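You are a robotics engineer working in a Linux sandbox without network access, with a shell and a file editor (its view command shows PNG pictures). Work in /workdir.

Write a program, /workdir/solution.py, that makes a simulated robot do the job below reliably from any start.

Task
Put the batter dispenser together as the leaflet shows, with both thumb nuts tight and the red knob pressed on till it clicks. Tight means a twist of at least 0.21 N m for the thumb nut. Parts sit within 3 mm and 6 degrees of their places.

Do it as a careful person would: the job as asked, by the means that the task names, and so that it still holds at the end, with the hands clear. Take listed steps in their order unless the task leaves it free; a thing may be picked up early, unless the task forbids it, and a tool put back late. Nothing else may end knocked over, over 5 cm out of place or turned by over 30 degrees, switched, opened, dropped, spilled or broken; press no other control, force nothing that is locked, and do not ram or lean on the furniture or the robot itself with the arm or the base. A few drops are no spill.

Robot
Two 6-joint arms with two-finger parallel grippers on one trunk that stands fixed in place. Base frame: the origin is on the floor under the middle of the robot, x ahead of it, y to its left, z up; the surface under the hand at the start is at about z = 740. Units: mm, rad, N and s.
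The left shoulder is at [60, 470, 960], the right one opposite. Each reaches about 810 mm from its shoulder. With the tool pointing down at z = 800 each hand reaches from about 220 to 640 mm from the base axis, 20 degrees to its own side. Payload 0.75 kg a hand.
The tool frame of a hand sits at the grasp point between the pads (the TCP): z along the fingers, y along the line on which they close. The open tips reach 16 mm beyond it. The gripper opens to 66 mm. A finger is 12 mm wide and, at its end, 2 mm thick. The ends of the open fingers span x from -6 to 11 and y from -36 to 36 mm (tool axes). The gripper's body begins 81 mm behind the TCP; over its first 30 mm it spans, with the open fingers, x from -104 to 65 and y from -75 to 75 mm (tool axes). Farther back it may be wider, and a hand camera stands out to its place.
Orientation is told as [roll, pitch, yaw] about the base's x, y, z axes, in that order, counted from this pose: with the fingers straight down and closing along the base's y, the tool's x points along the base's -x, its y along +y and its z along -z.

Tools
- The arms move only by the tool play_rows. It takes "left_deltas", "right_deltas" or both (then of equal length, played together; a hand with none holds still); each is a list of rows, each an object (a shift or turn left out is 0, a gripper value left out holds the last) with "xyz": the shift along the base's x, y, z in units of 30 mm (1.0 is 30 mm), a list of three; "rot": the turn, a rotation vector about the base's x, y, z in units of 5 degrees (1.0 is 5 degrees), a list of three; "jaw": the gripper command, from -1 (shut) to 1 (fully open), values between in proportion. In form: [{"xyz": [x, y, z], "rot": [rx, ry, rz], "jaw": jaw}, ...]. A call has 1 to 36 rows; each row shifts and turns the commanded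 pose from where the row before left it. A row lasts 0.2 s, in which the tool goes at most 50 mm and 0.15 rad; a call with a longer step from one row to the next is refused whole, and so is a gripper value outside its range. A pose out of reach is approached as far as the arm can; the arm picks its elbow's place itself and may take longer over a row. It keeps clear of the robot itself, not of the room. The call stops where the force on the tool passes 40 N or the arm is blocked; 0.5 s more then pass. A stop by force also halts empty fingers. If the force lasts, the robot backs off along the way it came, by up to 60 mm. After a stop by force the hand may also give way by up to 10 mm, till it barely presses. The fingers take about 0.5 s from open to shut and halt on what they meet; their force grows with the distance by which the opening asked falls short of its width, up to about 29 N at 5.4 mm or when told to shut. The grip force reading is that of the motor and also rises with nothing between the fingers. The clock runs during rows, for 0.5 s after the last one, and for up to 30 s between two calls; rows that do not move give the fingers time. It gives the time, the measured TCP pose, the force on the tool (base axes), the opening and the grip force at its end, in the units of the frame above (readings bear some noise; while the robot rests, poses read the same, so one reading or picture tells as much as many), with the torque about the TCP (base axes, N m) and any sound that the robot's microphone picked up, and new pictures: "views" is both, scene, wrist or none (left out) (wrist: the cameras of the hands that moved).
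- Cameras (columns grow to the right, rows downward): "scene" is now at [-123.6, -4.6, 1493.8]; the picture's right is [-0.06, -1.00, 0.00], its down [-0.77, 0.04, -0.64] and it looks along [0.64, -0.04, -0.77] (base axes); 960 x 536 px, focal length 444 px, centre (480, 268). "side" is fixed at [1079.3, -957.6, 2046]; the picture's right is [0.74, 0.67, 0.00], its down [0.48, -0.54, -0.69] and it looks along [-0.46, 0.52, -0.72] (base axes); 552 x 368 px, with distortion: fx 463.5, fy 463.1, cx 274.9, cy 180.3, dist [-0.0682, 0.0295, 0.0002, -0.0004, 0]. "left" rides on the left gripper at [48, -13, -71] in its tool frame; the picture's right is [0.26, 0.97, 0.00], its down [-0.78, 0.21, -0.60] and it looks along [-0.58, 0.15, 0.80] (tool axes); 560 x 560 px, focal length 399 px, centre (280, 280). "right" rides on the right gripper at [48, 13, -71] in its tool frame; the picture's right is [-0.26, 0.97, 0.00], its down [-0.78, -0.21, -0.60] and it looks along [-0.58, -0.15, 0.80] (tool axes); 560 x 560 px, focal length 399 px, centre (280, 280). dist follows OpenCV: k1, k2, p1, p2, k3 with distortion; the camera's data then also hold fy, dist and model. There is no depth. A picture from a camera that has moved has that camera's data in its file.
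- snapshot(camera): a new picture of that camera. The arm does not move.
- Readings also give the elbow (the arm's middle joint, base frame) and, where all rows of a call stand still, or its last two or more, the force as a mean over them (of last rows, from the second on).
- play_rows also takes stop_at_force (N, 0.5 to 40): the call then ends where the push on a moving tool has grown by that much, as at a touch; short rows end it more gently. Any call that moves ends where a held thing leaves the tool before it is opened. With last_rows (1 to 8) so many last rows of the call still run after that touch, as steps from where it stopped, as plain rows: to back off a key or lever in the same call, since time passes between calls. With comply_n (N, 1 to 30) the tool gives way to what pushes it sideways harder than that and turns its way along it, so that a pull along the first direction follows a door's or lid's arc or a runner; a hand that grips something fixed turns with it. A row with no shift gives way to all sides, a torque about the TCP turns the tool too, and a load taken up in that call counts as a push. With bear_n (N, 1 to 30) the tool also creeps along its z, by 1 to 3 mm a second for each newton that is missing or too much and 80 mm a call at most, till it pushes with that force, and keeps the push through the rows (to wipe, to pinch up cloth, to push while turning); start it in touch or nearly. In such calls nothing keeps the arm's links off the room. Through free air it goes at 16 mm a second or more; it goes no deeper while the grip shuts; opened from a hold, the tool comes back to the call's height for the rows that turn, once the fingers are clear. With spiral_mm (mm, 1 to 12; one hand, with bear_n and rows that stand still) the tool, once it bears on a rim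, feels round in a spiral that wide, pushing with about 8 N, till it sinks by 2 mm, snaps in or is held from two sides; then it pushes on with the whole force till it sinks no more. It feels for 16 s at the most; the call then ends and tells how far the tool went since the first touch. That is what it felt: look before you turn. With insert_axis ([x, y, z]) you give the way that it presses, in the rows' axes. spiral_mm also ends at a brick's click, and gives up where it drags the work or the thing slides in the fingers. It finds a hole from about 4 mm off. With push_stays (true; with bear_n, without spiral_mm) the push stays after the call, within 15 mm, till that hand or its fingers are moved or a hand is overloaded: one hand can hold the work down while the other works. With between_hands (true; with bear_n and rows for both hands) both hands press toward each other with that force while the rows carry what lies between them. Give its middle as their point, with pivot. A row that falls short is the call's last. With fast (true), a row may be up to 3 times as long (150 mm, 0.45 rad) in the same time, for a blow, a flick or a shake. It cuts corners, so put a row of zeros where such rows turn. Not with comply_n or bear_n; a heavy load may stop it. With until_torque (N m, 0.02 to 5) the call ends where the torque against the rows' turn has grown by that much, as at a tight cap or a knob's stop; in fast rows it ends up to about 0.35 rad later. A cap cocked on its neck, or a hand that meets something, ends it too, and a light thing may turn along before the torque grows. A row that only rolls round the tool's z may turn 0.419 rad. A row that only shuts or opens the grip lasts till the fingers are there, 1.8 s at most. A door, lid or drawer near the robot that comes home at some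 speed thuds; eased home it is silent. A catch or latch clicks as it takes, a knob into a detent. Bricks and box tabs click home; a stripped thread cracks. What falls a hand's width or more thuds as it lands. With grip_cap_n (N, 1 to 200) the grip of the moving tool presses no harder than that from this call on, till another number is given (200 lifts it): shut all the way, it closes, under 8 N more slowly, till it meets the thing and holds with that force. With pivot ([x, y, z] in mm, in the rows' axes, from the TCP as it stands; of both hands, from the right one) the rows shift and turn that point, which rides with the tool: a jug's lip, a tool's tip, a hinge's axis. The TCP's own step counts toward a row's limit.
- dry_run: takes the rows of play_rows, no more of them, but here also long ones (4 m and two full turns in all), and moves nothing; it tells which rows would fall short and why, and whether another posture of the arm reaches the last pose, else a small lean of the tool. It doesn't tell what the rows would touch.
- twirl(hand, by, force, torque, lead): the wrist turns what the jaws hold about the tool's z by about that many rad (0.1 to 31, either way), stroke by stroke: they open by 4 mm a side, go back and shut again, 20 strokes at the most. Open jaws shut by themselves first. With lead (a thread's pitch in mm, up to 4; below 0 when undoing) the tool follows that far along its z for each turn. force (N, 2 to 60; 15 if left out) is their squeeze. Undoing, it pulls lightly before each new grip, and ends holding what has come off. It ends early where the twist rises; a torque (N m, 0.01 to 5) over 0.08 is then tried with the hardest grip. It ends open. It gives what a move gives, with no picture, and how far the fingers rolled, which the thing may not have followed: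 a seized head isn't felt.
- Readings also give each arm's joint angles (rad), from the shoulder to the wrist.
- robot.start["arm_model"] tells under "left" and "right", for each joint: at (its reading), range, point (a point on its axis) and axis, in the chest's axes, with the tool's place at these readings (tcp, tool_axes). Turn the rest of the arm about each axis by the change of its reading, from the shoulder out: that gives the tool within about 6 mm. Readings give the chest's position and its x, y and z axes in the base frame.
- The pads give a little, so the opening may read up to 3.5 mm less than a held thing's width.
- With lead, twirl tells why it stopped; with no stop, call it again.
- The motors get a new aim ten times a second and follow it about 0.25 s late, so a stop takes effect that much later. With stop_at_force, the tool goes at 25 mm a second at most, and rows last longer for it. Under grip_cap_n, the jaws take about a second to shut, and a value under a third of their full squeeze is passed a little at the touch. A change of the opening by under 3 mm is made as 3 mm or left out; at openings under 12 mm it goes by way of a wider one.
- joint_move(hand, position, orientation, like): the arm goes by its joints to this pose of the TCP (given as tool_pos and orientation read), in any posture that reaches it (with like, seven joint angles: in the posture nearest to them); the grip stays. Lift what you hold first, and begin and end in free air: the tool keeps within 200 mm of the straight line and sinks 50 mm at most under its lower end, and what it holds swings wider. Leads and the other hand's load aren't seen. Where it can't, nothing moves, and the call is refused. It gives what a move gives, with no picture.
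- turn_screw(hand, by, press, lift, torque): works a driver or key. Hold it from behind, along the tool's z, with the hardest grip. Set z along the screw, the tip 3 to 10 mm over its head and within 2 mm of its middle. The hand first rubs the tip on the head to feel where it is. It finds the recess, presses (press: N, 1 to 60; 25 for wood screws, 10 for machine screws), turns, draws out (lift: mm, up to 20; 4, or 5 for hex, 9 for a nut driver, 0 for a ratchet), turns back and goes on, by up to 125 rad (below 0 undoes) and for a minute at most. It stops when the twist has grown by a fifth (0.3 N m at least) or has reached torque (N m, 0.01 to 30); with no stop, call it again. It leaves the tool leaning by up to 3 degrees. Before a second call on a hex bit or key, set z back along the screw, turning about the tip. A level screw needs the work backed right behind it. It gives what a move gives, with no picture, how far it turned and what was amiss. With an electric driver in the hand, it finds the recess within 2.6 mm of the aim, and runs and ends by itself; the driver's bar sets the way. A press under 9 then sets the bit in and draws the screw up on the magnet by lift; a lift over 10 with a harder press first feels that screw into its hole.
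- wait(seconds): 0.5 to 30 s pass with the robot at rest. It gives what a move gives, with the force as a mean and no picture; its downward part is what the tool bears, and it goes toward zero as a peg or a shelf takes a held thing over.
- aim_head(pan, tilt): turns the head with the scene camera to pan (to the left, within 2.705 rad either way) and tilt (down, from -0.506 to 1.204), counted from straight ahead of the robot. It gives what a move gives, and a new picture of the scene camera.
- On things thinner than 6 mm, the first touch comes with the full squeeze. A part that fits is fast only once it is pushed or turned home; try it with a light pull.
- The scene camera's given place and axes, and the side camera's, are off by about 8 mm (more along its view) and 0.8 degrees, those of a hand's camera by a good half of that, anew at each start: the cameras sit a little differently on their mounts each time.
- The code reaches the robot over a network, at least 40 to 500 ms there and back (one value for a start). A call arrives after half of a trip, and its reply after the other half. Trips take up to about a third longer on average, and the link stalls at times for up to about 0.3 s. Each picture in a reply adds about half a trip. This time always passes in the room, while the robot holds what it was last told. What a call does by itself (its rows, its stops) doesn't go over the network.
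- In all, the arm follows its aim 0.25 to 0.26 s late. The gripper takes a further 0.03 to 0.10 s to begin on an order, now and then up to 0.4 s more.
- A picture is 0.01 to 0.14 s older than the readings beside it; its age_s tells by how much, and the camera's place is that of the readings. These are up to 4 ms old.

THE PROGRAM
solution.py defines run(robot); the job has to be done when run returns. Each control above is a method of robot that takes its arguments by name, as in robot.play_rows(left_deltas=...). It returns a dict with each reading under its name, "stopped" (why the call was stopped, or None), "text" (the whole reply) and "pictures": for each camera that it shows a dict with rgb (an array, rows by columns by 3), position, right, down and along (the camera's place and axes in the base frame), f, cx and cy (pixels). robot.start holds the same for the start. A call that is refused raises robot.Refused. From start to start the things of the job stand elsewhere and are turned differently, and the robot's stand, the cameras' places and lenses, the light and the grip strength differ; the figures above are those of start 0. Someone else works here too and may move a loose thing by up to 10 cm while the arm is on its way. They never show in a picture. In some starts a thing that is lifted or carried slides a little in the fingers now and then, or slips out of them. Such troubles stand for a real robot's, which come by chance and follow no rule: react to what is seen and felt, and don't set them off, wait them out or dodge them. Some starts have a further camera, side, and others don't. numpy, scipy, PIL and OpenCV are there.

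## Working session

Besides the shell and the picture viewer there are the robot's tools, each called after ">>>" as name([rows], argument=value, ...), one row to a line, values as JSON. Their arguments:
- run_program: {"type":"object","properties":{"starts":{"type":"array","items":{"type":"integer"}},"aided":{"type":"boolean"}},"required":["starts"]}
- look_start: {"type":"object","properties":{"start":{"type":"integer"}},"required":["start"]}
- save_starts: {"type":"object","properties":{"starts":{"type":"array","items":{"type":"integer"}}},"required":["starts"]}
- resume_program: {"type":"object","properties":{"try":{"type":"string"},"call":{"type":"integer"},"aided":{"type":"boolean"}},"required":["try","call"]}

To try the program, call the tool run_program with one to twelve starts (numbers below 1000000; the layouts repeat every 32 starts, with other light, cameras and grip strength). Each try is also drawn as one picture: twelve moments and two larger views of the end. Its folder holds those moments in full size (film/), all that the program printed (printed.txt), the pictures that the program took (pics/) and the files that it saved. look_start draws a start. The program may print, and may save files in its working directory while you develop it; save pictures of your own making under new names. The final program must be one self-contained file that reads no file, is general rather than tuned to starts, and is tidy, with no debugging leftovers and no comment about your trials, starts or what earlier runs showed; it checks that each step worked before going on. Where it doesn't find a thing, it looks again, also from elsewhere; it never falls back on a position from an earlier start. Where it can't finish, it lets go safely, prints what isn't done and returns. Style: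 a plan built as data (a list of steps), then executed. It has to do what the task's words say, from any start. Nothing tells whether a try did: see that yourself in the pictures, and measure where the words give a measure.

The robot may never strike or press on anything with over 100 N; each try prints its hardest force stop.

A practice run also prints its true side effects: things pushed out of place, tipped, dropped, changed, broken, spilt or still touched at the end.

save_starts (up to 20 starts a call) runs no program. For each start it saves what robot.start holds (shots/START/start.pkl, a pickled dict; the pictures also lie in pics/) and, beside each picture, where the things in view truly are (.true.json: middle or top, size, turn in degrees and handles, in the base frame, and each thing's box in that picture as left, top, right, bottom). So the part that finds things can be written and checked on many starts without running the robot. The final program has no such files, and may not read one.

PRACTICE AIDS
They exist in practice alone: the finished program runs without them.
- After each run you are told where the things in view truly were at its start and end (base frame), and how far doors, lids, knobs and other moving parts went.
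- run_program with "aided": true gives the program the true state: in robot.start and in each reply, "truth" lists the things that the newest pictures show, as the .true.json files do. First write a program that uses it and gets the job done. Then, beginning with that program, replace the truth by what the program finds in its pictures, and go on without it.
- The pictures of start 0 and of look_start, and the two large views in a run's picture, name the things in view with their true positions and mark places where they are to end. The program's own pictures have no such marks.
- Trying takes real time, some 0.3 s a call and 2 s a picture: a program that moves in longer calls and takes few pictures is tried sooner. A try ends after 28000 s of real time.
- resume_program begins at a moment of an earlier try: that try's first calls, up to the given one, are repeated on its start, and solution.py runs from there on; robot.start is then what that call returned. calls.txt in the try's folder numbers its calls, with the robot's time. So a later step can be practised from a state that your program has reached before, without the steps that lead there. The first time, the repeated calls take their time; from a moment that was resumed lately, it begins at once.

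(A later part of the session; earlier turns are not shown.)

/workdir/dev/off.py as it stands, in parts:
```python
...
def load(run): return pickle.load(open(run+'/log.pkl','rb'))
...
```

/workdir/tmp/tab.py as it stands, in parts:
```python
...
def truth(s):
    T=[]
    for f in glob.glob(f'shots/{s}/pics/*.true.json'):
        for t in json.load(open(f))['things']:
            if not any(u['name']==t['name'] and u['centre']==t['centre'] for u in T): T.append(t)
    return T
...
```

```bash
cd /workdir; cat dev/x0.py dev/vis.py dev/off.py dev/geo.py
```

```text
ERR={1:{'left':[0.51,-0.25,-0.2,-1.95,-3.5,3.04,-10.39,0.49,0.02],'right':[0.21,0.2,0.11,-1.03,-0.8,1.58,-1.9,1.66,0.87]},
     22:{'left':[-0.24,0.26,0.29,0.86,0.29,0.23,3.47,-0.87,0.57],'right':[0.19,-0.05,0.49,-1.03,-0.77,-1.28,-0.73,2.31,0.7]}}
def setup(robot,n=1):
    b=Bench(robot)
    for h in SH: b.arms[h].err[:9]=ERR[n][h]
    return b,b.arms['left'],b.arms['right']
def up(T,d): return frame([0,0,d])@T
def tell(b,*names,cam='scene',tag=''):
    r=b.call('snapshot',tag,camera=cam)
    for t in r.get('truth',[]):
        if any(n in t['name'] for n in names): print('   T',t['name'],t['centre'],t['yaw'],t['tilt'],t['foot_top_z'],{k:v for k,v in t.items() if k not in('name','centre','yaw','tilt','foot_top_z','size')})
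def info(a,T=None,label=''):
    r=a.b.reply; h=a.name
    extra={k:v for k,v in r.items() if not k.startswith(('left_','right_','chest','head')) and k not in('text','pictures','truth','time','arm_model') and v is not None and 'allow a turn' not in k}
    print(len(a.b.log)-1,label,a.tool()[:3,3] if T is None else a.miss(T),'F',r[h+'_force'],'M',r[h+'_wrist_torque'],'w',r[h+'_gripper_width'],r[h+'_finger_force'],extra)
def pick(a,T,w=66,lift=60,high=60,**kw):
    a.swing(up(T,high),jaw=w/33-1); a.settle(up(T,high),tol=1.5,tries=2); a.slide(up(T,8),step=12); a.slide(T); a.settle(T,tries=4); info(a,T,'at')
    a.grip(0,**kw); info(a,T,'shut'); G=a.tool()
    a.slide(up(G,25),step=4); info(a,up(G,25),'out'); a.slide(up(G,lift),step=15)
    return G
def still(a,n=1,**kw):
    r=a.b.call('play_rows',**{a.name+'_deltas':[{}]*n},**kw); a.lost(); return r
from scipy.ndimage import gaussian_filter, uniform_filter
def seek(a,T,point=(0,0,0),sig=1.,catch=.6,depth=5,tries=25,verbose=True):
    g=np.arange(-6,6.01,.2); X,Y=np.meshgrid(g,g,indexing='ij'); P=np.exp(-.5*(X*X+Y*Y)/sig**2)+.02*np.exp(-.5*(X*X+Y*Y)/(2.5*sig)**2)
    p0=carry(T,point)
    for n in range(tries):
        i=np.unravel_index(gaussian_filter(P,3).argmax(),P.shape); U=frame([X[i],Y[i],0])@T
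        a.slide(up(U,5),step=6); a.slide(up(U,2)); a.settle(up(U,2),tol=.6,tries=3)
        a.slide(up(U,-depth),step=1.5,press=True); e=carry(a.tool(),point)-p0
        if verbose: print('  peck',np.array([X[i],Y[i]]),e,a.b.reply[a.name+'_force'])
        if e[2]<-2.5: return frame([e[0],e[1],0])@T
        P*=1-.9*np.exp(-(((X-e[0])**2+(Y-e[1])**2)/catch**2)**2*.7)
def sink(a,T,d,step=2):
    U=up(T,-d); a.slide(U,step=step,press=True); info(a,U,'sunk')
def true(b,name,cam='scene',k=0):
    r=b.call('snapshot',camera=cam); return [t for t in r['truth'] if name in t['name']][k]
def arc(a,P,h0,h1,tilt,tip=9,dz=0,step=7):
    n=int(abs(h1-h0)/step)+1
    return [a.joints(frame(np.add(P,[0,0,dz*t]),ori(h0+(h1-h0)*t,tilt))@frame([0,0,-tip])) for t in np.arange(1,n+1)/n]
def frame(p=(0,0,0),R=None):
    T=np.eye(4); T[:3,3]=p
    if R is not None: T[:3,:3]=R
    return T
def inverse(T):
    return frame(-T[:3,:3].T@T[:3,3],T[:3,:3].T)
def carry(T,P):
    return np.asarray(P,float)@T[:3,:3].T+T[:3,3]
def spin(deg):
    return rodrigues([0,0,np.radians(deg)])
def nudge(T,x):
    """shift (mm) and turn (degrees) in the parent's axes about T's origin"""
    return frame(T[:3,3]+x[:3],rodrigues(np.radians(x[3:6]))@T[:3,:3])
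class Shape:
    def __init__(s):
        s.lines=[]; s.circles=[]; s.cones=[]; s.boxes=[]
    def loop(s,x,y,z,hx,hy):
        c=[(x-hx,y-hy,z),(x+hx,y-hy,z),(x+hx,y+hy,z),(x-hx,y+hy,z)]
        s.lines+=[(c[i],c[(i+1)%4]) for i in range(4)]
        return s
    def box(s,x,y,z0,z1,hx,hy,foot=True):
        s.loop(x,y,z1,hx,hy)
        if foot: s.loop(x,y,z0,hx,hy)
        s.lines+=[((x+a*hx,y+b*hy,z0),(x+a*hx,y+b*hy,z1)) for a in(-1,1) for b in(-1,1)]
        s.boxes.append(((x-hx,y-hy,z0),(x+hx,y+hy,z1)))
        return s
    def circle(s,x,y,z,r):
        s.circles.append((x,y,z,r)); return s
    def lathe(s,prof,x=0,y=0,smooth=()):
        for i,(r,z) in enumerate(prof):
            if r>0 and i not in smooth: s.circle(x,y,z,r)
        s.cones+=[(x,y,a[1],a[0],b[1],b[0]) for a,b in zip(prof,prof[1:])]
        return s
    def outline(s,eye,step,counts=None):
        P=[];T=[];ns=[]
        def count(length):
            ns.append(max(1,int(round(length/step))) if counts is None else counts[len(ns)])
            return (np.arange(ns[-1])[:,None]+.5)/ns[-1]
        segs=[np.array(l,float) for l in s.lines]
        for x,y,z0,r0,z1,r1 in s.cones:
            if abs(z1-z0)<1e-6: continue
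            k=(r1-r0)/(z1-z0); d=np.hypot(eye[0]-x,eye[1]-y)
            c=(r0+k*(eye[2]-z0))/max(d,1e-6)
            for sg in(-1,1):
                a=np.arctan2(eye[1]-y,eye[0]-x)+sg*np.arccos(np.clip(c,-1,1))
                u,v=np.cos(a),np.sin(a)
                segs.append(np.array([(x+r0*u,y+r0*v,z0),(x+r1*u,y+r1*v,z1)])*(1 if abs(c)<1 else np.nan))
        for a,b in segs:
            L=np.linalg.norm(b-a); t=count(L if L==L else 0)
            P.append(a+t*(b-a)); T.append(np.tile((b-a)/L,(len(t),1)))
        for x,y,z,r in s.circles:
            a=2*np.pi*count(max(2*np.pi*r,12*step))[:,0]
            P.append(np.c_[x+r*np.cos(a),y+r*np.sin(a),z+0*a]); T.append(np.c_[-np.sin(a),np.cos(a),0*a])
        return np.vstack(P),np.vstack(T),ns
    def hides(s,P,eye,gap=0.4):
        D=eye-P; L=np.linalg.norm(D,axis=1); D=D/L[:,None]
        hit=np.zeros(len(P),bool)
        with np.errstate(all='ignore'):
            for lo,hi in s.boxes:
                a=(np.array(lo)+.1-P)/D; b=(np.array(hi)-.1-P)/D
                t0=np.minimum(a,b).max(1); t1=np.maximum(a,b).min(1)
                hit|=(t1>t0)&(t1>0)&(t0<L)
            for x,y,z0,r0,z1,r1 in s.cones:
                X=P[:,0]-x; Y=P[:,1]-y
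                if abs(z1-z0)<1e-6:
                    t=(z0-P[:,2])/D[:,2]; r=np.hypot(X+t*D[:,0],Y+t*D[:,1])
                    hit|=(t>gap)&(t<L)&(r>min(r0,r1))&(r<max(r0,r1))
                    continue
                k=(r1-r0)/(z1-z0); r=r0+k*(P[:,2]-z0)
                A=D[:,0]**2+D[:,1]**2-(k*D[:,2])**2; B=X*D[:,0]+Y*D[:,1]-r*k*D[:,2]; C=X*X+Y*Y-r*r
                w=np.sqrt(B*B-A*C)
                for t in((-B+w)/A,(-B-w)/A):
                    z=P[:,2]+t*D[:,2]
                    hit|=(t>gap)&(t<L)&((z-z0)*(z-z1)<0)
        return hit
class View:
    def __init__(s,pic):
        s.rgb=pic['rgb']; s.f=pic['f']; s.c=np.array([pic['cx'],pic['cy']])-.5
        s.told=frame(pic['position'],Rot.from_matrix(np.c_[pic['right'],pic['down'],pic['along']]).as_matrix())
        s.cam=s.told.copy()
        s.free=np.ones(s.rgb.shape[:2],np.uint8)
    @property
    def soft(s):
        if getattr(View,'last',(None,))[0] is not s: View.last=(s,cv2.GaussianBlur(s.rgb.astype(np.float32),(0,0),0.7))
        return View.last[1]
    @property
    def tone(s): return np.log(s.soft+25)
    def pixel(s,Q):
        return s.f*Q[...,:2]/np.maximum(Q[...,2:],1e-3)+s.c
    def project(s,P):
        return s.pixel(carry(inverse(s.cam),P))
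    def shows(s,uv,m=3):
        h,w=s.free.shape
        ok=(uv[:,0]>m)&(uv[:,0]<w-1-m)&(uv[:,1]>m)&(uv[:,1]<h-1-m)
        ok[ok]=s.free[uv[ok,1].astype(int),uv[ok,0].astype(int)]>0
        return ok
    def edges(s,uv,n,reach):
        """signed offsets and strengths of the edges along each normal"""
        d=np.arange(-reach-1.5,reach+1.51,.5); t=np.c_[-n[:,1],n[:,0]]
        prof=0
        for a in(-1.5,0,1.5):
            X=(uv+a*t)[:,None]+d[None,:,None]*n[:,None]
            prof=prof+cv2.remap(s.soft,X.astype(np.float32),None,cv2.INTER_CUBIC,borderMode=cv2.BORDER_REPLICATE)/3
        g=np.sqrt(((prof[:,2:]-prof[:,:-2])**2).mean(2)); d=d[1:-1]
        level=prof[:,2:-2].mean(2)+25
        l,m,r=g[:,:-2],g[:,1:-1],g[:,2:]
        peak=(m>l)&(m>=r)
        off=d[1:-1]+.25*(l-r)/np.minimum(l-2*m+r,-1e-9)
        return np.where(peak,off,0),np.where(peak,m/level,0)
def samples(view,shape,M,step,hiders=()):
    """M: shape -> camera"""
    eye=inverse(M)[:3,3]
    P,T,ns=shape.outline(eye,step)
    ok=np.isfinite(P).all(1); P=np.nan_to_num(P); T=np.nan_to_num(T)
    Q=carry(M,P); uv=view.pixel(Q); t=view.pixel(carry(M,P+.1*T))-uv
    tl=np.linalg.norm(t,axis=1)+1e-12; t/=tl[:,None]
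    ok&=(Q[:,2]>15)&view.shows(uv)&~shape.hides(P,eye)&(tl*Q[:,2]/view.f>.015)
    for other,Mo in hiders:
        Mi=inverse(Mo); ok&=~other.hides(carry(Mi,Q),Mi[:3,3])
    return P,uv,np.c_[-t[:,1],t[:,0]],ok,ns
import os; os.environ['OMP_NUM_THREADS']='1'; os.environ['OPENBLAS_NUM_THREADS']='1'
# offline helpers
exec(open('/workdir/dev/basic.py').read()); exec(open('/workdir/dev/kin.py').read()); exec(open('/workdir/dev/vis.py').read())
def load(run): return pickle.load(open(run+'/log.pkl','rb'))
def view_of(r,c=None):
    ps=r['pictures']; c=c or [k for k in ps if k in('left','right')][0]
    p=dict(ps[c]); 
    if p['rgb'].ndim<3: p['rgb']=cv2.imdecode(p['rgb'],1)[:,:,::-1].copy()
    v=View(p); v.hand=c; v.r=r; v.tool=frame(*pose(r,c))
    dark=(cv2.GaussianBlur(v.rgb.max(2),(0,0),2)<85).astype(np.uint8)
    n,lab=cv2.connectedComponents(cv2.morphologyEx(dark,cv2.MORPH_OPEN,np.ones((9,9),np.uint8)))
    m=np.isin(lab,[l for l in (lab[330,5],lab[330,554],lab[260,5],lab[260,554],lab[500,5],lab[500,554],lab[400,5],lab[400,554]) if l])
    v.free=1-cv2.dilate(m.astype(np.uint8),np.ones((11,11),np.uint8))
    return v
def draw(v,items,sc=1,crop=None,step=2,flip=True):
    im=v.rgb[:,:,::-1].copy(); im=(255*(im/255.)**.75).astype(np.uint8)
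    x0,y0,x1,y1=crop or (0,0,im.shape[1],im.shape[0])
    im=cv2.resize(im[y0:y1,x0:x1],None,fx=sc,fy=sc,interpolation=cv2.INTER_CUBIC)
    for sh,M in items:
        P,uv,n,ok,_=samples(v,sh,M,step)
        for u in uv[ok]:
            q=((u+.5-[x0,y0])*sc-.5)
            cv2.circle(im,tuple(np.round(q*16).astype(int)),10,(255,0,255),-1,cv2.LINE_AA,4)
    return cv2.rotate(im,cv2.ROTATE_180) if flip else im
def sheet(ims,out='/workdir/tmp/m.png',cols=3):
    ims=list(ims); H=max(i.shape[0] for i in ims); W=max(i.shape[1] for i in ims)
    ims=[cv2.copyMakeBorder(i,0,H-i.shape[0],0,W-i.shape[1],0) for i in ims]
    while len(ims)%cols: ims.append(np.zeros_like(ims[0]))
    cv2.imwrite(out,np.vstack([np.hstack(ims[i:i+cols]) for i in range(0,len(ims),cols)]))
def fit(x,sig,build,reaches=(10,6,4,3,2,2),step=3,verbose=False):
    """build(x) -> list of (view, shape, M). Prior: x0 +- sig"""
    x0=np.array(x,float); x=x0.copy(); sig=np.array(sig,float)
    for reach in reaches:
        items=build(x); data=[]
        for k,(v,sh,M) in enumerate(items):
            P,uv,n,ok,ns=samples(v,sh,M,step,[(s2,M2) for j,(v2,s2,M2) in enumerate(items) if v2 is v and j!=k])
            if ok.sum()==0: data.append(None); continue
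            off,g=v.edges(uv[ok],n[ok],reach)
            data.append((ok,ns,uv[ok],n[ok],off,g/(g+.05)*(g>.012)))
        def resid(x):
            out=[]
            for (v,sh,M),d in zip(build(x),data):
                if d is None: continue
                P=sh.outline(inverse(M)[:3,3],step,d[1])[0][d[0]]
                out.append(np.nan_to_num(((v.pixel(carry(M,P))-d[2])*d[3]).sum(1)))
            return np.concatenate(out)
        J=np.array([(resid(x+.01*min(1,s)*e))/(.01*min(1,s)) for e,s in zip(np.eye(len(x)),sig)]).T
        off=np.vstack([d[4] for d in data if d is not None]); g=np.vstack([d[5] for d in data if d is not None])
        dx=np.zeros(len(x))
        for sc in np.geomspace(reach*.5,max(reach*.2,.6),6):
            e=off-(J@dx)[:,None]; w=g*np.exp(-.5*(e/sc)**2)
            tot=w.sum(1); tgt=(w*off).sum(1)/(tot+1e-9); W=tot/(tot+.25)*np.minimum(1,w.max(1)*1.5)/max(sc,1)**2*.3
            H=J.T@(W[:,None]*J)+np.diag(1/sig**2)
            dx=np.linalg.solve(H,J.T@(W*tgt)-(x-x0)/sig**2)
        x=x+dx
    e=off-(J@dx)[:,None]; w=(g*np.exp(-.5*(e/.8)**2)).max(1)
    return x,np.sqrt(np.diag(np.linalg.inv(H))),w.mean()
def gradmaps(v,blur=1.5):
    gx=cv2.Sobel(v.tone,cv2.CV_32F,1,0)/8; gy=cv2.Sobel(v.tone,cv2.CV_32F,0,1)/8
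    out=[]
    for k in range(8):
        a=k*np.pi/8
        g=np.sqrt(((gx*np.cos(a)+gy*np.sin(a))**2).mean(2)); t=np.sqrt(((gy*np.cos(a)-gx*np.sin(a))**2).mean(2))
        g=np.maximum(g-1.5*t,0); g=g/(g+.03)*v.free
        out.append(cv2.GaussianBlur(g,(0,0),blur))
    return np.array(out)
def coarse(v,items,span=44,rolls=(-4,-2,0,2,4),scales=(.94,1,1.06)):
    G=gradmaps(v); U=[];N=[]
    for sh,M in items:
        P,uv,n,ok,_=samples(v,sh,M,5); U.append(uv[ok]); N.append(n[ok])
    U=np.vstack(U); N=np.vstack(N); k=np.round(np.arctan2(N[:,1],N[:,0])/(np.pi/8)).astype(int)%8
    s=np.arange(-span,span+1,2); S=np.stack(np.meshgrid(s,s),-1).reshape(-1,2); best=(-1,)
    c=U.mean(0)
    for r in rolls:
      for sc in scales:
        Ur=sc*(U-c)@spin(r)[:2,:2].T+c
        X=np.clip(np.round(Ur[None]+S[:,None]).astype(int),0,559)
        score=G[k[None],X[...,1],X[...,0]].mean(1); i=score.argmax()
        if score[i]>best[0]: best=(score[i],Ur+S[i])
    return U,best[1],best[0]
import scipy.sparse as sp
from scipy.optimize import least_squares
D=dict(bt=12,bx=94.6,by=54.6,sx=78,so=11,si=6.3,ro=31,ri=28,rh=4,
 rx0=270,rx1=570,ez=103,ry0=-315,ry1=-150,lx0=270,lx1=570,ly0=95,ly1=260,ho=11,hh=18,cr=17,ch=12,pegx=435,pegy=-195,
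 pb=137,pr=3,rr=4,dz=70,dt=3,dr=14,ballr=11,ballz=20,
 fr=53.5,fi=51.5,fz=65,fs=10,fsz=12,ew=13,et=6,eh=4,fho=22,fhh=14,fin=6,
 barh=3.7,barc=5,barx=311,bary=-28,bara=-92,basex=423,basey=-20,basea=-88)
def shapes(d):
    class o: pass
    o.__dict__
    for k,v in d.items(): setattr(o,k,v)
    S={}
    s=Shape().box(0,0,0,o.bt,o.bx,o.by,foot=False)
    for x in(-o.sx,o.sx): s.box(x,0,o.bt,38,o.so,o.so).loop(x,0,38,o.si,o.si)
    S['base']=(s,frame([o.basex,o.basey,740],spin(o.basea)))
    s=Shape().box((o.rx0+o.rx1)/2,(o.ry0+o.ry1)/2,-8,0,(o.rx1-o.rx0)/2,(o.ry1-o.ry0)/2,foot=False)
    for y in(-195,-270): s.box(530,y,0,o.hh,o.ho,o.ho)
    s.lathe([(o.cr,0),(o.cr,o.ch)],435,-270)
    s.box((o.lx0+o.lx1)/2,(o.ly0+o.ly1)/2,-8,0,(o.lx1-o.lx0)/2,(o.ly1-o.ly0)/2,foot=False)
    s.lathe([(o.fho,0),(o.fho,o.fhh)],505,185)
    S['boards']=(s,frame([0,0,748]))
    s=Shape().box(0,0,0,o.pb,6,6).lathe([(o.pr,o.pb),(o.pr,162)],smooth=[0,1])
    S['p1']=(s,frame([530,-195,748])); S['p2']=(s,frame([530,-270,748]))
    s=Shape().lathe([(o.rr,o.ballz+o.ballr),(o.rr,o.dz),(o.dr,o.dz),(o.dr,o.dz+o.dt),(o.rr,o.dz+o.dt),(o.rr,133)],smooth=[0,1])
    S['rod']=(s,frame([435,-270,748]))
    s=Shape().lathe([(o.fs,0),(o.fs,o.fsz),(o.fr,o.fz),(o.fr,105),(o.fi,105),(o.fi,o.fz+1),(o.fs-1,o.fsz+1)],smooth=[6])
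    for k in(-1,1): s.box(k*73,0,o.ez-o.et,o.ez,20,o.ew).circle(k*o.sx,0,o.ez,o.eh)
    S['funnel']=(s,frame([505,185,748],spin(-90)))
    s=Shape().box(0,0,0,8,93,13).circle(0,0,8,o.barc)
    for k in(-1,1): s.circle(k*o.sx,0,8,o.barh)
    S['bar']=(s,frame([o.barx,o.bary,750],spin(o.bara)))
    return S
def localise(v,S,x0=None,span=44):
    cam0=v.told; x0=np.zeros(6) if x0 is None else x0
    items=lambda x:[(v,sh,inverse(nudge(cam0,x))@T) for sh,T in S.values()]
    it=[(sh,M) for _,sh,M in items(x0)]
    U,U2,sc=coarse(v,it,span=span,scales=(.97,1,1.03))
    W=np.vstack([carry(T,P[ok]) for (sh,T),(_,M) in zip(S.values(),it) for P,uv,n,ok,_ in [samples(v,sh,M,5)]])
    x=least_squares(lambda x:np.r_[(v.pixel(carry(inverse(nudge(cam0,x)),W))-U2).ravel()*.1,(x-x0)/[6,6,6,3,3,3]],x0).x
    x,sd,q=fit(x,[10,10,10,4,4,4],items,reaches=(14,10,6,4,3,2))
    v.cam=nudge(cam0,x)
    return x,sd,q,sc
def ba(vs,D,free,shapes,reaches=(6,4,3,2,2),step=2.5,sigd=1.5):
    D=dict(D); D0=dict(D); nd=len(free); n=nd+6*len(vs)
    for reach in reaches:
        S=shapes(D); Sp=[shapes({**D,k:D[k]+.02}) for k in free]
        Js=[];OFF=[];G=[]
        for k,v in enumerate(vs):
            Ms={nm:inverse(v.cam)@T for nm,(sh,T) in S.items()}
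            for nm,(sh,T) in S.items():
                M=Ms[nm]
                P,uv,nr,ok,ns=samples(v,sh,M,step,[(S[o][0],Ms[o]) for o in S if o!=nm])
                if ok.sum()==0: continue
                off,g=v.edges(uv[ok],nr[ok],reach); k4=np.argsort(-g,1)[:,:4]; off=np.take_along_axis(off,k4,1); g=np.take_along_axis(g,k4,1); OFF.append(off); G.append(g/(g+.05)*(g>.012))
                J=np.zeros((ok.sum(),n)); eye=inverse(M)[:3,3]
                for j,s2 in enumerate(Sp):
                    a,T2=s2[nm]
                    if a.lines==sh.lines and a.circles==sh.circles and a.cones==sh.cones and (T2==T).all(): continue
                    P2=a.outline(eye,step,ns)[0][ok]
                    J[:,j]=np.nan_to_num(((v.project(carry(T2,P2))-uv[ok])*nr[ok]).sum(1)/.02)
                for j in range(6):
                    J[:,nd+6*k+j]=((v.pixel(carry(inverse(nudge(v.cam,np.eye(6)[j]*.01))@T,P[ok]))-uv[ok])*nr[ok]).sum(1)/.01
                Js.append(sp.csr_matrix(J))
        J=sp.vstack(Js).tocsr(); off=np.vstack(OFF); g=np.vstack(G); dx=np.zeros(n)
        sig=np.r_[[sigd]*nd,[5,5,5,2,2,2]*len(vs)]; cur=np.r_[[D[k]-D0[k] for k in free],np.zeros(6*len(vs))]
        for sc in np.geomspace(reach*.5,max(reach*.2,.6),8):
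            e=off-(J@dx)[:,None]; w=g*np.exp(-.5*(e/sc)**2)
            tot=w.sum(1); tgt=(w*off).sum(1)/(tot+1e-9); W=tot/(tot+.25)*np.minimum(1,w.max(1)*1.5)/max(sc,1)**2*.3
            H=(J.T@sp.diags(W)@J).toarray()+np.diag(1/sig**2)
            dx=np.linalg.solve(H,J.T@(W*tgt)-cur/sig**2)
        for j,k in enumerate(free): D[k]+=dx[j]
        for k,v in enumerate(vs): v.cam=nudge(v.cam,dx[nd+6*k:nd+6*k+6])
    sd=np.sqrt(np.diag(np.linalg.inv(H)))
    print(' '.join(f'{k}={D[k]:.2f}({sd[j]:.2f})' for j,k in enumerate(free)), 'q',np.mean((g*np.exp(-.5*((off-(J@dx)[:,None])/.8)**2)).max(1)))
    return D
```

```bash
cd /workdir; cat tmp/s1.py tmp/tab.py tmp/tab4.py tmp/show.py tmp/lg.py; cat dev/e9.py dev/e10.py dev/e11.py dev/e12.py dev/e13.py; cat dev/e3.py; cat shots/0/pics/*scene*.true.json | head -c 3000
```

```text
exec(open('dev/off.py').read()); exec(open('dev/arm0.py').read())
AM=pickle.load(open('tmp/arm_model.pkl','rb'))
def chain(K,q):
    p,R,E,W=K.fk(q); A=rz(q[0]); F=A@ry(q[1]+q[2]); G=F@rz(q[3])
    ax=np.array([[0,0,1],A[:,1],A[:,1],F[:,2],G[:,1],R[:,2]]); pt=np.array([K.S,K.S,E,W,W,W])
    J=np.vstack([np.cross(ax,p-pt).T,ax.T])
    lev=lambda v:np.cross(ax,v)[:,2]*-1
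    return p,R,J,np.array([lev((E-K.S)/K.L1),lev(F[:,2]),lev(R[:,2]),lev(R[:,0])]).T
for run in('006_start1','006_start22'):
  L=load('runs/'+run)
  for h in SH:
    K=Links(L[0],h); X=[];Y=[];prev=L[0]['aim'][h]; J_=[]
    for r in L[1:]:
        a=r['aim'][h]; d=a-prev; prev=a
        if abs(d).max()<.02 or r['stopped'] or 'out of reach' in r['text']: continue
        q=K.ik(*pose(r,h)); p,R,J,lev=chain(K,q); Ji=np.linalg.inv(J)
        for j in range(6):
            if abs(d[j])<.04: continue
            x=np.zeros(6+6+24); x[:3]=Ji[j,:3]; x[3:6]=Ji[j,3:]@R/1000; x[6+j]=np.sign(d[j])/1000
            use={0:[],1:[0,1,2],2:[1,2],3:[2,3],4:[2,3],5:[3]}[j]
            for k in use: x[12+4*j+k]=lev[j,k]/1000
            X.append(x); Y.append(a[j]-q[j]); J_.append(j)
    X=np.array(X);Y=np.array(Y);J_=np.array(J_)
    w=np.linalg.solve(X.T@X/.002**2+np.eye(36)/30**2,X.T@Y/.002**2); e=(Y-X@w)*1000
    print(run,h,len(Y),'off',w[:6],'band',w[6:12],'\n   sag',[w[12+4*j:16+4*j][w[12+4*j:16+4*j]!=0].round(1).tolist() for j in range(6)],'rms',np.array([e[J_==j].std() for j in range(6)]),'raw',np.array([1000*Y[J_==j].std() for j in range(6)]))
import json, glob, pickle, numpy as np
def truth(s):
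    T=[]
    for f in glob.glob(f'shots/{s}/pics/*.true.json'):
        for t in json.load(open(f))['things']:
            if not any(u['name']==t['name'] and u['centre']==t['centre'] for u in T): T.append(t)
    return T
if __name__=='__main__':
  for s in range(32):
    d=pickle.load(open(f'shots/{s}/start.pkl','rb'))
    p=d['pictures']['scene']
    print(s,'cam',p['position'].round(0),'f',round(p['f']),p['rgb'].shape[:2],'dist' in p,d['head pan, tilt'],'side' in d['pictures'],'L',np.round(d['left_tool_pos']),'R',np.round(d['right_tool_pos']), d['pictures']['left']['f'], d['pictures']['left']['rgb'].shape[:2], 'dist' in d['pictures']['left'],d['chest position'])
import sys; sys.path.insert(0,'tmp')
from tab import *
for s in range(32):
    T=truth(s); g=lambda n:[t for t in T if t['name']==n]
    b=g('dispenser base')[0]; c=np.array(b['centre'][:2]); a=np.radians(b['yaw']); u=78*np.array([np.cos(a),np.sin(a)])
    p=sorted(g('square post'),key=lambda t:-t['centre'][1]); d=np.array(p[0]['centre'][:2])-[530,-195] if len(p)==2 else np.array([np.nan]*2)
    r=lambda x:(int(np.hypot(x[0]-60,x[1]-470)),int(np.hypot(x[0]-60,x[1]+470)))
    f=g('batter funnel')[0]; bar=g('bridge bar')
    print(s,'d',d,'base',c,b['yaw'],b['tilt'],'nom',c-d,'| L,R: ctr',r(c),'s1',r(c+u),'s2',r(c-u),'| post',r(p[0]['centre']),'fun',r(f['centre']),'bar',bar and (bar[0]['centre'],bar[0]['yaw'],bar[0]['tilt']))
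import pickle,cv2,numpy as np,sys
def img(r,c=None):
    ps=r['pictures']; c=c or [k for k in ps if k in('left','right')][0]
    return cv2.imdecode(ps[c]['rgb'],1)
def sheet(ims,out='tmp/m.png',cols=3):
    ims=list(ims)
    while len(ims)%cols: ims.append(np.zeros_like(ims[0]))
    cv2.imwrite(out,np.vstack([np.hstack(ims[i:i+cols]) for i in range(0,len(ims),cols)]))
if __name__=='__main__':
    L=pickle.load(open(sys.argv[1]+"/log.pkl","rb")); ims=[]
    if len(sys.argv)<3: sys.argv+=[i for i,r in enumerate(L) if i and any(c in r["pictures"] for c in("left","right"))][-6:]
    for i in map(int,sys.argv[2:]):
        im=cv2.rotate(img(L[i]),cv2.ROTATE_180); cv2.putText(im,str(i),(5,25),0,0.9,(0,255,0),2); ims.append(im)
    sheet(ims)
exec(open('dev/off.py').read()); exec(open('dev/arm0.py').read())
import sys
L=load(sys.argv[1]); h=sys.argv[2]; K=Links({**L[0],'arm_model':pickle.load(open('tmp/arm_model.pkl','rb'))},h)
for i in range(int(sys.argv[3]),min(len(L),int(sys.argv[4]))):
    r=L[i]; rows=r['kw'].get(h+'_deltas',[])
    d=sum((30*np.array(w.get('xyz',[0,0,0.])) for w in rows),np.zeros(3))
    ex={k:v for k,v in r.items() if not k.startswith(('left_','right_','chest','head')) and k not in('text','pictures','truth','time','arm_model','kw','cmd','tag') and v is not None and 'allow a turn' not in k}
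    print(i,r['time'],len(rows),'cmd',d,'moved',np.array(r[h+'_tool_pos'])-L[i-1][h+'_tool_pos'],'p',r[h+'_tool_pos'],'q',K.ik(*pose(r,h)),'F',r[h+'_force'],ex)
def run(robot):
    b,L,R=setup(robot)
    B=frame([423.3,-20.35,740],spin(-87.4))
    try:
        L.swing(frame([330,250,960],ori(-45,15)))
        R.swing(frame([440,-260,1000],ori(0,30)))
        G=pick(R,frame([530,-270,748+100],ori(90,35)),w=40,high=100,lift=100)
        S=carry(B,[-78,0,38]); T=frame(S+[0,0,100],ori(92.6,35))
        R.swing(frame([470,-190,990],ori(90,35))); R.swing(frame([330,-130,950],ori(90,35))); R.swing(frame([330,20,930],ori(90,35))); R.slide(up(T,30)); R.settle(up(T,12),tol=1); info(R,T)
        U=seek(R,T); sink(R,U,28); 
        R.grip(40); R.slide(frame([-10,-40,60])@R.tool()); R.slide(frame([-80,-30,40])@R.tool()); tell(b,'post','base',cam='right')
        R.swing(frame([330,-250,1040],ori(40,10)))
        print('posts done',len(b.log)-1)
        F=frame([505,185,748],spin(-90))
        G=frame([505+53*.7071,185+53*.7071,748+105-2],ori(-45,25)); print(L.joints(G))
        G2=pick(L,G,w=24,high=50,lift=85); tell(b,'funnel',cam='left'); tell(b,'funnel')
        T=B@frame([0,0,14+163-105+7.5])@inverse(F)@G2; print(T[:3,3],L.joints(up(T,15)))
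        L.swing(up(T,20)); L.settle(up(T,6)); info(L,T); tell(b,'funnel','post',cam='left')
        R.swing(frame([340,-130,950],ori(40,35))); tell(b,'funnel','post',cam='right')
        print('calls',len(b.log)-1); pickle.dump(T,open('/workdir/tmp/T.pkl','wb'))
    finally: b.save()
def run(robot):
    b,L,R=setup(robot)
    B=frame([423.3,-20.35,740],spin(-87.4))
    try:
        F=frame([505,185,748],spin(-90))
        G=frame([505+53*.7071,185+53*.7071,748+105-18],ori(-45,25)); print(L.joints(G))
        G2=pick(L,G,w=24,high=60,lift=85,grip_cap_n=200); print(L.tool()@inverse(G2)@F@frame([0,0,52.5])); tell(b,'funnel',cam='left')
        T=B@frame([0,0,14+163-105+7.5])@inverse(F)@G2; print(T[:3,3],L.joints(up(T,15)))
        L.swing(up(T,20)); L.settle(up(T,6)); info(L,T); tell(b,'funnel','post',cam='left'); print(L.tool()@inverse(G2)@F@frame([0,0,52.5]))
        R.swing(frame([340,-130,950],ori(40,35))); tell(b,'funnel','post',cam='right')
        print('calls',len(b.log)-1); pickle.dump(T,open('/workdir/tmp/T.pkl','wb'))
    finally: b.save()
def run(robot):
    b,L,R=setup(robot)
    try:
        for az,tilt,tip,depth in((54,25,0,16),(36,25,0,16),(45,0,0,16),(30,25,0,16),(60,25,0,16),(42,25,0,16),(18,20,0,16),(54,25,-5,12),(54,10,0,5)):
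            t=true(b,'funnel'); F=frame([*t['centre'][:2],748],spin(t['yaw'])); a=np.radians(az+t['yaw']+90)
            if t['tilt']>3: print(t); break
            hd=np.degrees(a)-90
            G=frame(carry(F,[0,0,105-depth])+[53*np.cos(a),53*np.sin(a),0],ori(hd,tilt))@frame([0,0,-tip])
            L.swing(up(G,70),jaw=24/33-1); L.slide(up(G,8),step=12); L.slide(G); L.settle(G,tries=4); L.grip(0,grip_cap_n=200); G2=L.tool(); w=b.reply['left_gripper_width']
            t1=true(b,'funnel')
            print((az,tilt,tip,depth),w,'before',t['centre'],t['yaw'],t['tilt'],'shut',t1['centre'],t1['yaw']-t['yaw'],t1['tilt'])
            L.grip(24); L.slide(up(L.tool(),70))
    finally: b.save()
def run(robot):
    b,L,R=setup(robot)
    B=frame([423.3,-20.35,740],spin(-87.4))
    try:
        G=pick(L,frame([335,147,748+19],ori(-50,0)),w=50,high=60,lift=190,grip_cap_n=200); tell(b,'nut',cam='left')
        T=frame(carry(B,[-78,0,177+19]),ori(-50,0)); L.slide(up(T,15)); L.settle(up(T,8)); tell(b,'nut',cam='left')
        R.swing(frame([360,-60,930],ori(55,45))); tell(b,'nut',cam='right')
        for d in([0,0],[1,0],[0,1],[-1,0],[0,-1],[2,0],[0,0]):
            U=frame(d+[0])@T
            L.slide(up(U,6),step=6); L.slide(up(U,3)); L.settle(up(U,3),tol=.5)
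            L.slide(up(U,-7),step=1.5,press=True); info(L,T,f'down {d}')
        tell(b,'nut',cam='right'); print('calls',len(b.log)-1)
        for k in range(3):
            r=b.call('twirl',hand='left',by=6.3,force=10,torque=.1,lead=1.5); L.lost(); info(L,T,'twirl'); tell(b,'nut','base',cam='right')
    finally: b.save()
def run(robot):
    b,L,R=setup(robot)
    B=frame([423.3,-20.35,740],spin(-87.4))
    try:
        L.grip(44); P=carry(B,[-78,0,173+11]); h0,h1,tilt=1,-99,25
        G=lambda h:frame(P,ori(h,tilt))@frame([0,0,-9])
        L.slide(up(L.tool(),10)); L.swing(up(G(h0),10)); L.slide(G(h0)); 
        for k in range(60):
            L.settle(G(h0),tol=.8,tries=2); L.grip(0,n=2)
            r=L.play(arc(L,P,h0,h1,tilt,dz=-.4),until_torque=.25,press=True); info(L,G(h1),f'turn {k}'); stop=r['stopped']
            L.grip(44,n=2)
            if k%6==5 or stop:
                t=[t for t in b.call('snapshot',camera='right')['truth'] if t['centre'][0]>400 and('nut' in t['name'] or 'base' in t['name'])]
                print([(x['centre'],x['yaw'],x['tilt']) for x in t]); P[2]=t[-1]['centre'][2]+2.5
            if stop: break
            L.play(arc(L,P,h1,h0,tilt))
    finally: b.save()
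def run(robot):
    a=B(robot); rng=np.random.default_rng(1)
    T={t['name']:np.array(t['centre']) for t in robot.start['truth']}
    rod=T['valve rod']; dx,dy=rod[0]-435,rod[1]+270
    park={h:a.K[h].ik(np.array([330,np.sign(SH[h][1])*430,1050.]),ori(0)) for h in SH}
    for h in SH: a.jgo(h,park[h])
    for h in SH:
        K=a.K[h]; sg=np.sign(SH[h][1]); n=0
        while n<42:
            p=np.array([rng.uniform(230,480)+dx,rng.uniform(-130,300)*sg+dy-25,rng.uniform(950,1010) if n<26 else rng.uniform(830,900)])
            if n>=26 and (p[0]>375+dx or (p[1]-dy>90 and p[0]>330+dx) or (p[1]-dy<-130 and p[0]>300+dx)): continue
            d=p-SH[h]; yaw=np.degrees(np.arctan2(d[1],d[0]))+rng.uniform(-45,45)
            tilt=rng.choice([0,rng.uniform(-10,40)]); roll=rng.uniform(-70,70)*(tilt==0)
            R=ori(yaw,tilt,roll); q=K.ik(p,R)
            if not fine(q): continue
            c=p+R@[48,0,-71]; dirn=R@[-.35,0,.94]; hit=c+dirn*(745-c[2])/dirn[2]
            if not(300<hit[0]-dx<560 and -280<hit[1]-dy<230): continue
            if n>=26 and abs(yaw+roll)<60 and p[0]>330+dx and abs(p[1]-dy+25)>60: continue
            if n>=26:
                cur=K.fk(a.aim[h]); 
                if n==26:
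                    qq=K.ik(np.array([p[0],p[1],970]),R)
                    if not fine(qq) or not a.jgo(h,qq): continue
            if a.jgo(h,q,views='wrist',tag='cal',pause=2): n+=1
        p,R=K.fk(a.aim[h])[:2]
        a.jgo(h,K.ik(p+[-20,0,0]*1+np.array([0,0,100]) if 0 else p+np.array([0,0,100]),R)) if fine(K.ik(p+np.array([0,0,100]),R)) else None
        a.jgo(h,park[h])
        for jaw in(.5,0,-.5,-1,1):
            a.jgo(h,park[h]+1e-4*jaw,views='wrist',tag='jaw',jaw=jaw,pause=5,check=False)
    a.save()
{"time_s": 0.0, "things": [{"name": "dispenser base", "centre": [470.0, -31.0, 759.0], "size": [190.0, 110.0, 38.0], "yaw": 127.0, "tilt": 0, "foot_top_z": [740.0, 778.0], "box": [434, 242, 533, 320]}, {"name": "drip catcher", "centre": [387.0, 275.0, 759.0], "size": [52.0, 52.0, 26.0], "yaw": -148.0, "tilt": 15, "foot_top_z": [737.0, 780.0], "box": [319, 300, 349, 329]}, {"name": "square post", "centre": [530.0, -195.0, 829.0], "size": [12.0, 12.0, 163.0], "yaw": -90.0, "tilt": 0, "foot_top_z": [748.0, 911.0], "box": [553, 199, 567, 251]}, {"name": "square post", "centre": [530.0, -270.0, 829.0], "size": [12.0, 12.0, 163.0], "yaw": -90.0, "tilt": 0, "foot_top_z": [748.0, 911.0], "box": [587, 197, 604, 249]}, {"name": "batter funnel", "centre": [505.0, 185.0, 800.0], "size": [186.0, 107.0, 105.0], "yaw": -90.0, "tilt": 0, "foot_top_z": [748.0, 853.0], "box": [329, 219, 423, 272]}, {"name": "valve rod", "centre": [435.0, -270.0, 815.0], "size": [28.0, 28.0, 134.0], "yaw": -90.0, "tilt": 0, "foot_top_z": [748.0, 882.0], "box": [594, 242, 613, 286]}, {"name": "coil spring", "centre": [270.0, -338.0, 747.0], "size": [15.0, 15.0, 30.0], "yaw": 139.0, "tilt": 90, "foot_top_z": [737.0, 757.0], "box": [644, 347, 661, 360]}, {"name": "portion ring", "centre": [457.0, -326.0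, 753.0], "size": [27.0, 27.0, 18.0], "yaw": -40.0, "tilt": 22, "foot_top_z": [738.0, 769.0], "box": [614, 268, 629, 283]}, {"name": "bridge bar", "centre": [335.0, -17.0, 751.0], "size": [186.0, 26.0, 8.0], "yaw": -90.0, "tilt": 37, "foot_top_z": [740.0, 762.0], "box": [433, 325, 529, 338]}, {"name": "thumb nut", "centre": [271.0, 40.0, 748.0], "size": [28.0, 28.0, 17.0], "yaw": -58.0, "tilt": 0, "foot_top_z": [740.0, 757.0], "box": [445, 354, 460, 370]}, {"name": "thumb nut", "centre": [400.0, 150.0, 756.0], "size": [28.0, 28.0, 17.0], "yaw": 156.0, "tilt": 0, "foot_top_z": [748.0, 765.0], "box": [390, 299, 405, 313]}, {"name": "lift knob", "centre": [263.0, -66.0, 751.0], "size": [30.0, 30.0, 23.0], "yaw": 173.0, "tilt": 0, "foot_top_z": [740.0, 763.0], "box": [502, 355, 518, 373]}, {"name": "number ball", "centre": [315.0, 365.0, 762.0], "size": [15.0, 15.0, 15.0], "yaw": -90.0, "tilt": 0, "foot_top_z": [754.0, 769.0], "box": [276, 344, 285, 352]}, {"name": "batter dispenser leaflet", "centre": [691.0, -25.0, 873.0], "size": [420.0, 193.0, 265.0], "yaw": -90.0, "tilt": 0, "foot_top_z": [740.0, 1005.0], "box": [381, 97, 572, 241]}, {"name": "number ball", "centre": [370.0, 392.0, 762.0], "size": [15.0, 15.0, 15.0], "yaw": -90.0, "tilt": 0, "foot_top_z": [754.0, 769.0], "box": [269, 320, 277, 328]}, {"name": "number ball", "centre": [315.0, 420.0, 762.0], "size": [15.0, 15.0, 15.0], "yaw": -90.0, "tilt": 0, "foot_top_z": [754.0, 769.0], "box": [247, 345, 256, 353]}]}
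```

View /workdir/start0/pics/000_scene.png

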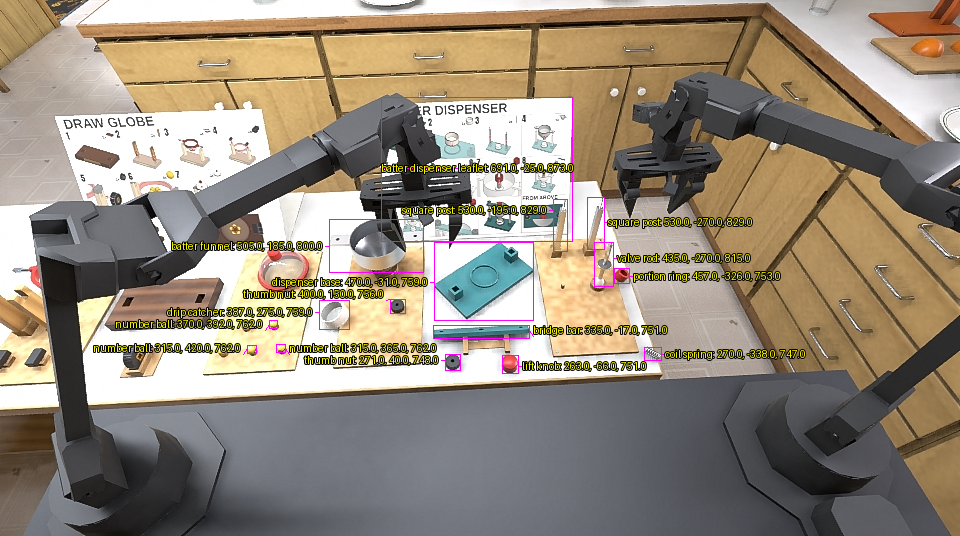

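```bash
cd /workdir; cat tmp/k5.py | head -60; python3 -c "
import pickle,numpy as np
np.set_printoptions(suppress=True,precision=2,linewidth=200)
for f in('tmp/cal_006_start1.pkl','tmp/cal_006_start22.pkl'):
    d=pickle.load(open(f,'rb')); print(type(d), d if not isinstance(d,(list,tuple)) else len(d))
" | cut -c1-600 | head -20
```

```text
__name__='x'; exec(open('tmp/k2.py').read())
L=load('runs/006_start22'); h='right'
for i,b in enumerate(L):
    if (h in b['pictures'] or i<4) and i<75:
        p,R=K[h].fk(b['aim'][h])[:2]; p1,R1=pose(b,h); q=K[h].ik(p1,R1)
        J=jac(K[h],q); tau=J.T@np.r_[np.array(b[h+'_mean force' if h+'_mean force' in b else h+'_force'])/1000,b[h+'_wrist_torque']]
        print(i,b['time'],p1-p,rv(R1@R.T),((b['aim'][h]-q)*1000).round(0),np.sign(b['aim'][h]-L[i-1]['aim'][h]).astype(int),tau)
<class 'tuple'> 2
<class 'tuple'> 2
```

```bash
cd /workdir; python3 - <<'E'
import sys; sys.path.insert(0,'tmp')
from tab import *
names=['drip catcher','coil spring','portion ring','thumb nut','lift knob','bridge bar','batter funnel','valve rod','dispenser base']
for s in range(32):
    T=truth(s); g=lambda n:[t for t in T if t['name']==n]
    p=sorted(g('square post'),key=lambda t:-t['centre'][1]); d=np.array(p[0]['centre'][:2])-[530,-195]
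    out=[]
    for n in names:
        for t in g(n):
            c=np.array(t['centre']); c[:2]-=d
            if n=='valve rod' and abs(c[0]-435)<2: continue
            if n=='batter funnel' and abs(c[0]-505)<2 and abs(c[1]-185)<2: continue
            out.append(f"{n.split()[-1][:4]}({c[0]:.0f},{c[1]:.0f}"+(f",t{t['tilt']}" if t['tilt'] else '')+(f",y{t['yaw']:.0f}" if n in('bridge bar','batter funnel','dispenser base') else '')+")")
    print(s,d.astype(int),' '.join(out))
E
```

```text
0 [0 0] catc(387,275,t15) spri(270,-338,t90) ring(457,-326,t22) nut(271,40) nut(400,150) knob(263,-66) bar(335,-17,t37,y-90) base(470,-31,y127)
1 [0 0] catc(309,282,t12) spri(456,-226) ring(540,-151) nut(255,-57) nut(335,147) knob(254,-176) bar(311,-28,y-92) base(423,-20,y-88)
2 [50  0] catc(339,302) spri(462,-336,t90) ring(253,-74) nut(265,237,t38) nut(331,-172) knob(256,-306) bar(310,-25,y-90) base(462,-32,y-17)
3 [50 50] catc(338,201) spri(486,-340) ring(265,-73) nut(255,38) nut(253,-14) knob(486,-223) bar(310,-25,y-90) base(454,-36,y-88)
4 [ 50 100] catc(271,156,t19) spri(376,-342) ring(478,-325,t23) nut(325,296) nut(407,158) knob(443,-215) bar(326,-27,y-89) base(463,-50,y9)
5 [50  0] catc(402,313,t10) spri(392,-260) ring(280,-327,t21) nut(256,-3) nut(377,107) bar(312,-17,y-90) base(426,-35,y-87)
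6 [-50 -50] catc(358,305) spri(271,-341) ring(354,-225) nut(492,316) nut(280,164) knob(392,-329,t18) bar(321,-15,y-84) base(424,-22,y-87)
7 [-50 100] catc(331,294) spri(536,-78) ring(377,-216) nut(380,157) nut(537,32) knob(265,-297,t24) bar(328,-23,y-95) base(440,-25,y-90)
8 [  0 -50] catc(266,224,t16) spri(532,-13) ring(254,-2) nut(336,114) nut(345,226) knob(247,-264) bar(310,-25,y-90) base(432,-24,y-96)
9 [50  0] catc(266,274,t14) spri(515,-324) ring(353,-220) nut(340,150) nut(234,15) knob(260,-150,t18) bar(301,-22,y-92) base(449,-45,y-171)
10 [ 50 -50] catc(366,305) spri(261,-228) ring(613,-294) nut(424,84) nut(282,116) knob(386,-206) bar(305,-23,y-94) funn(456,191,y171) base(445,-39,y170)
11 [ 0 50] catc(397,156) spri(368,-181) ring(450,-327,t21) nut(251,17) nut(288,295) knob(272,-123) bar(336,-18,t35,y-90) base(468,-25,y-84)
12 [50  0] catc(259,159,t12) spri(254,-114) ring(376,111) nut(273,299) nut(547,-14) knob(334,-202) bar(315,-19,y-89) funn(464,240,y1) base(448,-37,y-88)
13 [50  0] catc(364,297) spri(266,-291) ring(478,-208) nut(255,300) nut(322,200) knob(641,-281) bar(314,-19,y-98) base(438,-24,y-90)
14 [ 50 100] catc(345,201) spri(474,-314) ring(468,-142,t27) nut(281,196) nut(372,128) knob(252,-221) bar(282,-32,t30,y-90) funn(505,231,y-99) base(462,-13,y-138)
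15 [ 0 50] catc(374,271,t17) spri(497,-208) ring(294,-324,t26) nut(413,145) nut(367,30) knob(334,-271) bar(296,-18,y-87) base(461,-35,y92)
16 [50  0] catc(357,85,t13) spri(339,-189) ring(279,-231) nut(269,285) nut(260,140) knob(395,-220) bar(276,-27,y-91) base(472,-57,y-26)
17 [50  0] catc(387,67) spri(391,-77) ring(250,-335) nut(327,298) nut(254,-28) knob(367,-1) bar(308,-21,y-87) base(506,-38,y90)
18 [ 0 50] catc(263,285,t10) spri(532,49) ring(642,-307) nut(383,131) nut(247,201) knob(277,-217) bar(287,-30,t19,y-81) base(403,-28,y-88)
19 [  0 -50] catc(403,274,t15) spri(544,60) ring(266,-291,t25) nut(279,303) nut(328,187) knob(320,-221) bar(283,-29,t19,y-83) base(432,-34,y-87)
20 [ 50 -50] catc(376,307) spri(410,-193) ring(357,-152) nut(409,184) nut(294,303) knob(614,-320) bar(326,-23,y-74) base(446,-19,y-90)
21 [  0 150] catc(265,244,t15) spri(544,-5) ring(343,-200) nut(249,-81) nut(416,133) knob(322,-328,t19) bar(310,-18,y-92) base(453,-31,y-85)
22 [ 0 50] catc(377,306) spri(556,2) ring(251,-233) nut(396,157) nut(333,154) knob(421,-323,t28) bar(292,-31,y-88) base(413,-34,y-84)
23 [   0 -100] catc(388,282,t12) spri(487,-187) ring(572,-303) nut(255,91) nut(355,156) knob(402,-198) bar(303,-17,y-89) base(436,-34,y-71)
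24 [ 100 -100] catc(379,146) spri(339,-268) ring(255,-103) nut(251,209) nut(308,-157) knob(406,-192) bar(321,-18,y-97) funn(512,261,y180) base(440,-25,y-89)
25 [ 0 50] catc(341,162) spri(253,-217,t90) ring(537,-53) nut(314,309) nut(261,-70) knob(361,-180) bar(335,-32,t27,y-93) base(440,-25,y-90)
26 [-50   0] catc(396,285,t11) spri(368,-250) ring(382,112) nut(353,215) nut(436,-225) bar(352,-21,y-81) base(476,-27,y-98)
27 [0 0] catc(394,313,t10) spri(352,-327) ring(277,-172) nut(377,217) nut(259,17) knob(345,-208) bar(324,-25,y-85) base(473,-10,y-178)
28 [   0 -100] catc(252,212,t10) spri(240,-218) ring(522,-70) nut(386,151) nut(326,205) knob(253,-80) bar(310,-25,y-90) base(415,-35,y78)
29 [  0 -50] catc(369,122) spri(485,-167) ring(393,-325,t23) nut(362,230) nut(390,300) knob(545,24) bar(343,-27,t27,y-86) funn(480,218,y90) base(440,-25,y-90)
30 [  0 -50] catc(403,160) spri(324,92) ring(263,-27) nut(289,284,t90) nut(265,142,t38) knob(490,-243) bar(310,-25,y-90) base(458,-40,y-139)
31 [0 0] catc(258,111,t12) spri(377,-69) nut(369,4) nut(251,177) knob(504,-323,t28) bar(310,-25,y-90) funn(467,216,y-161) base(469,-27,y-84)
```

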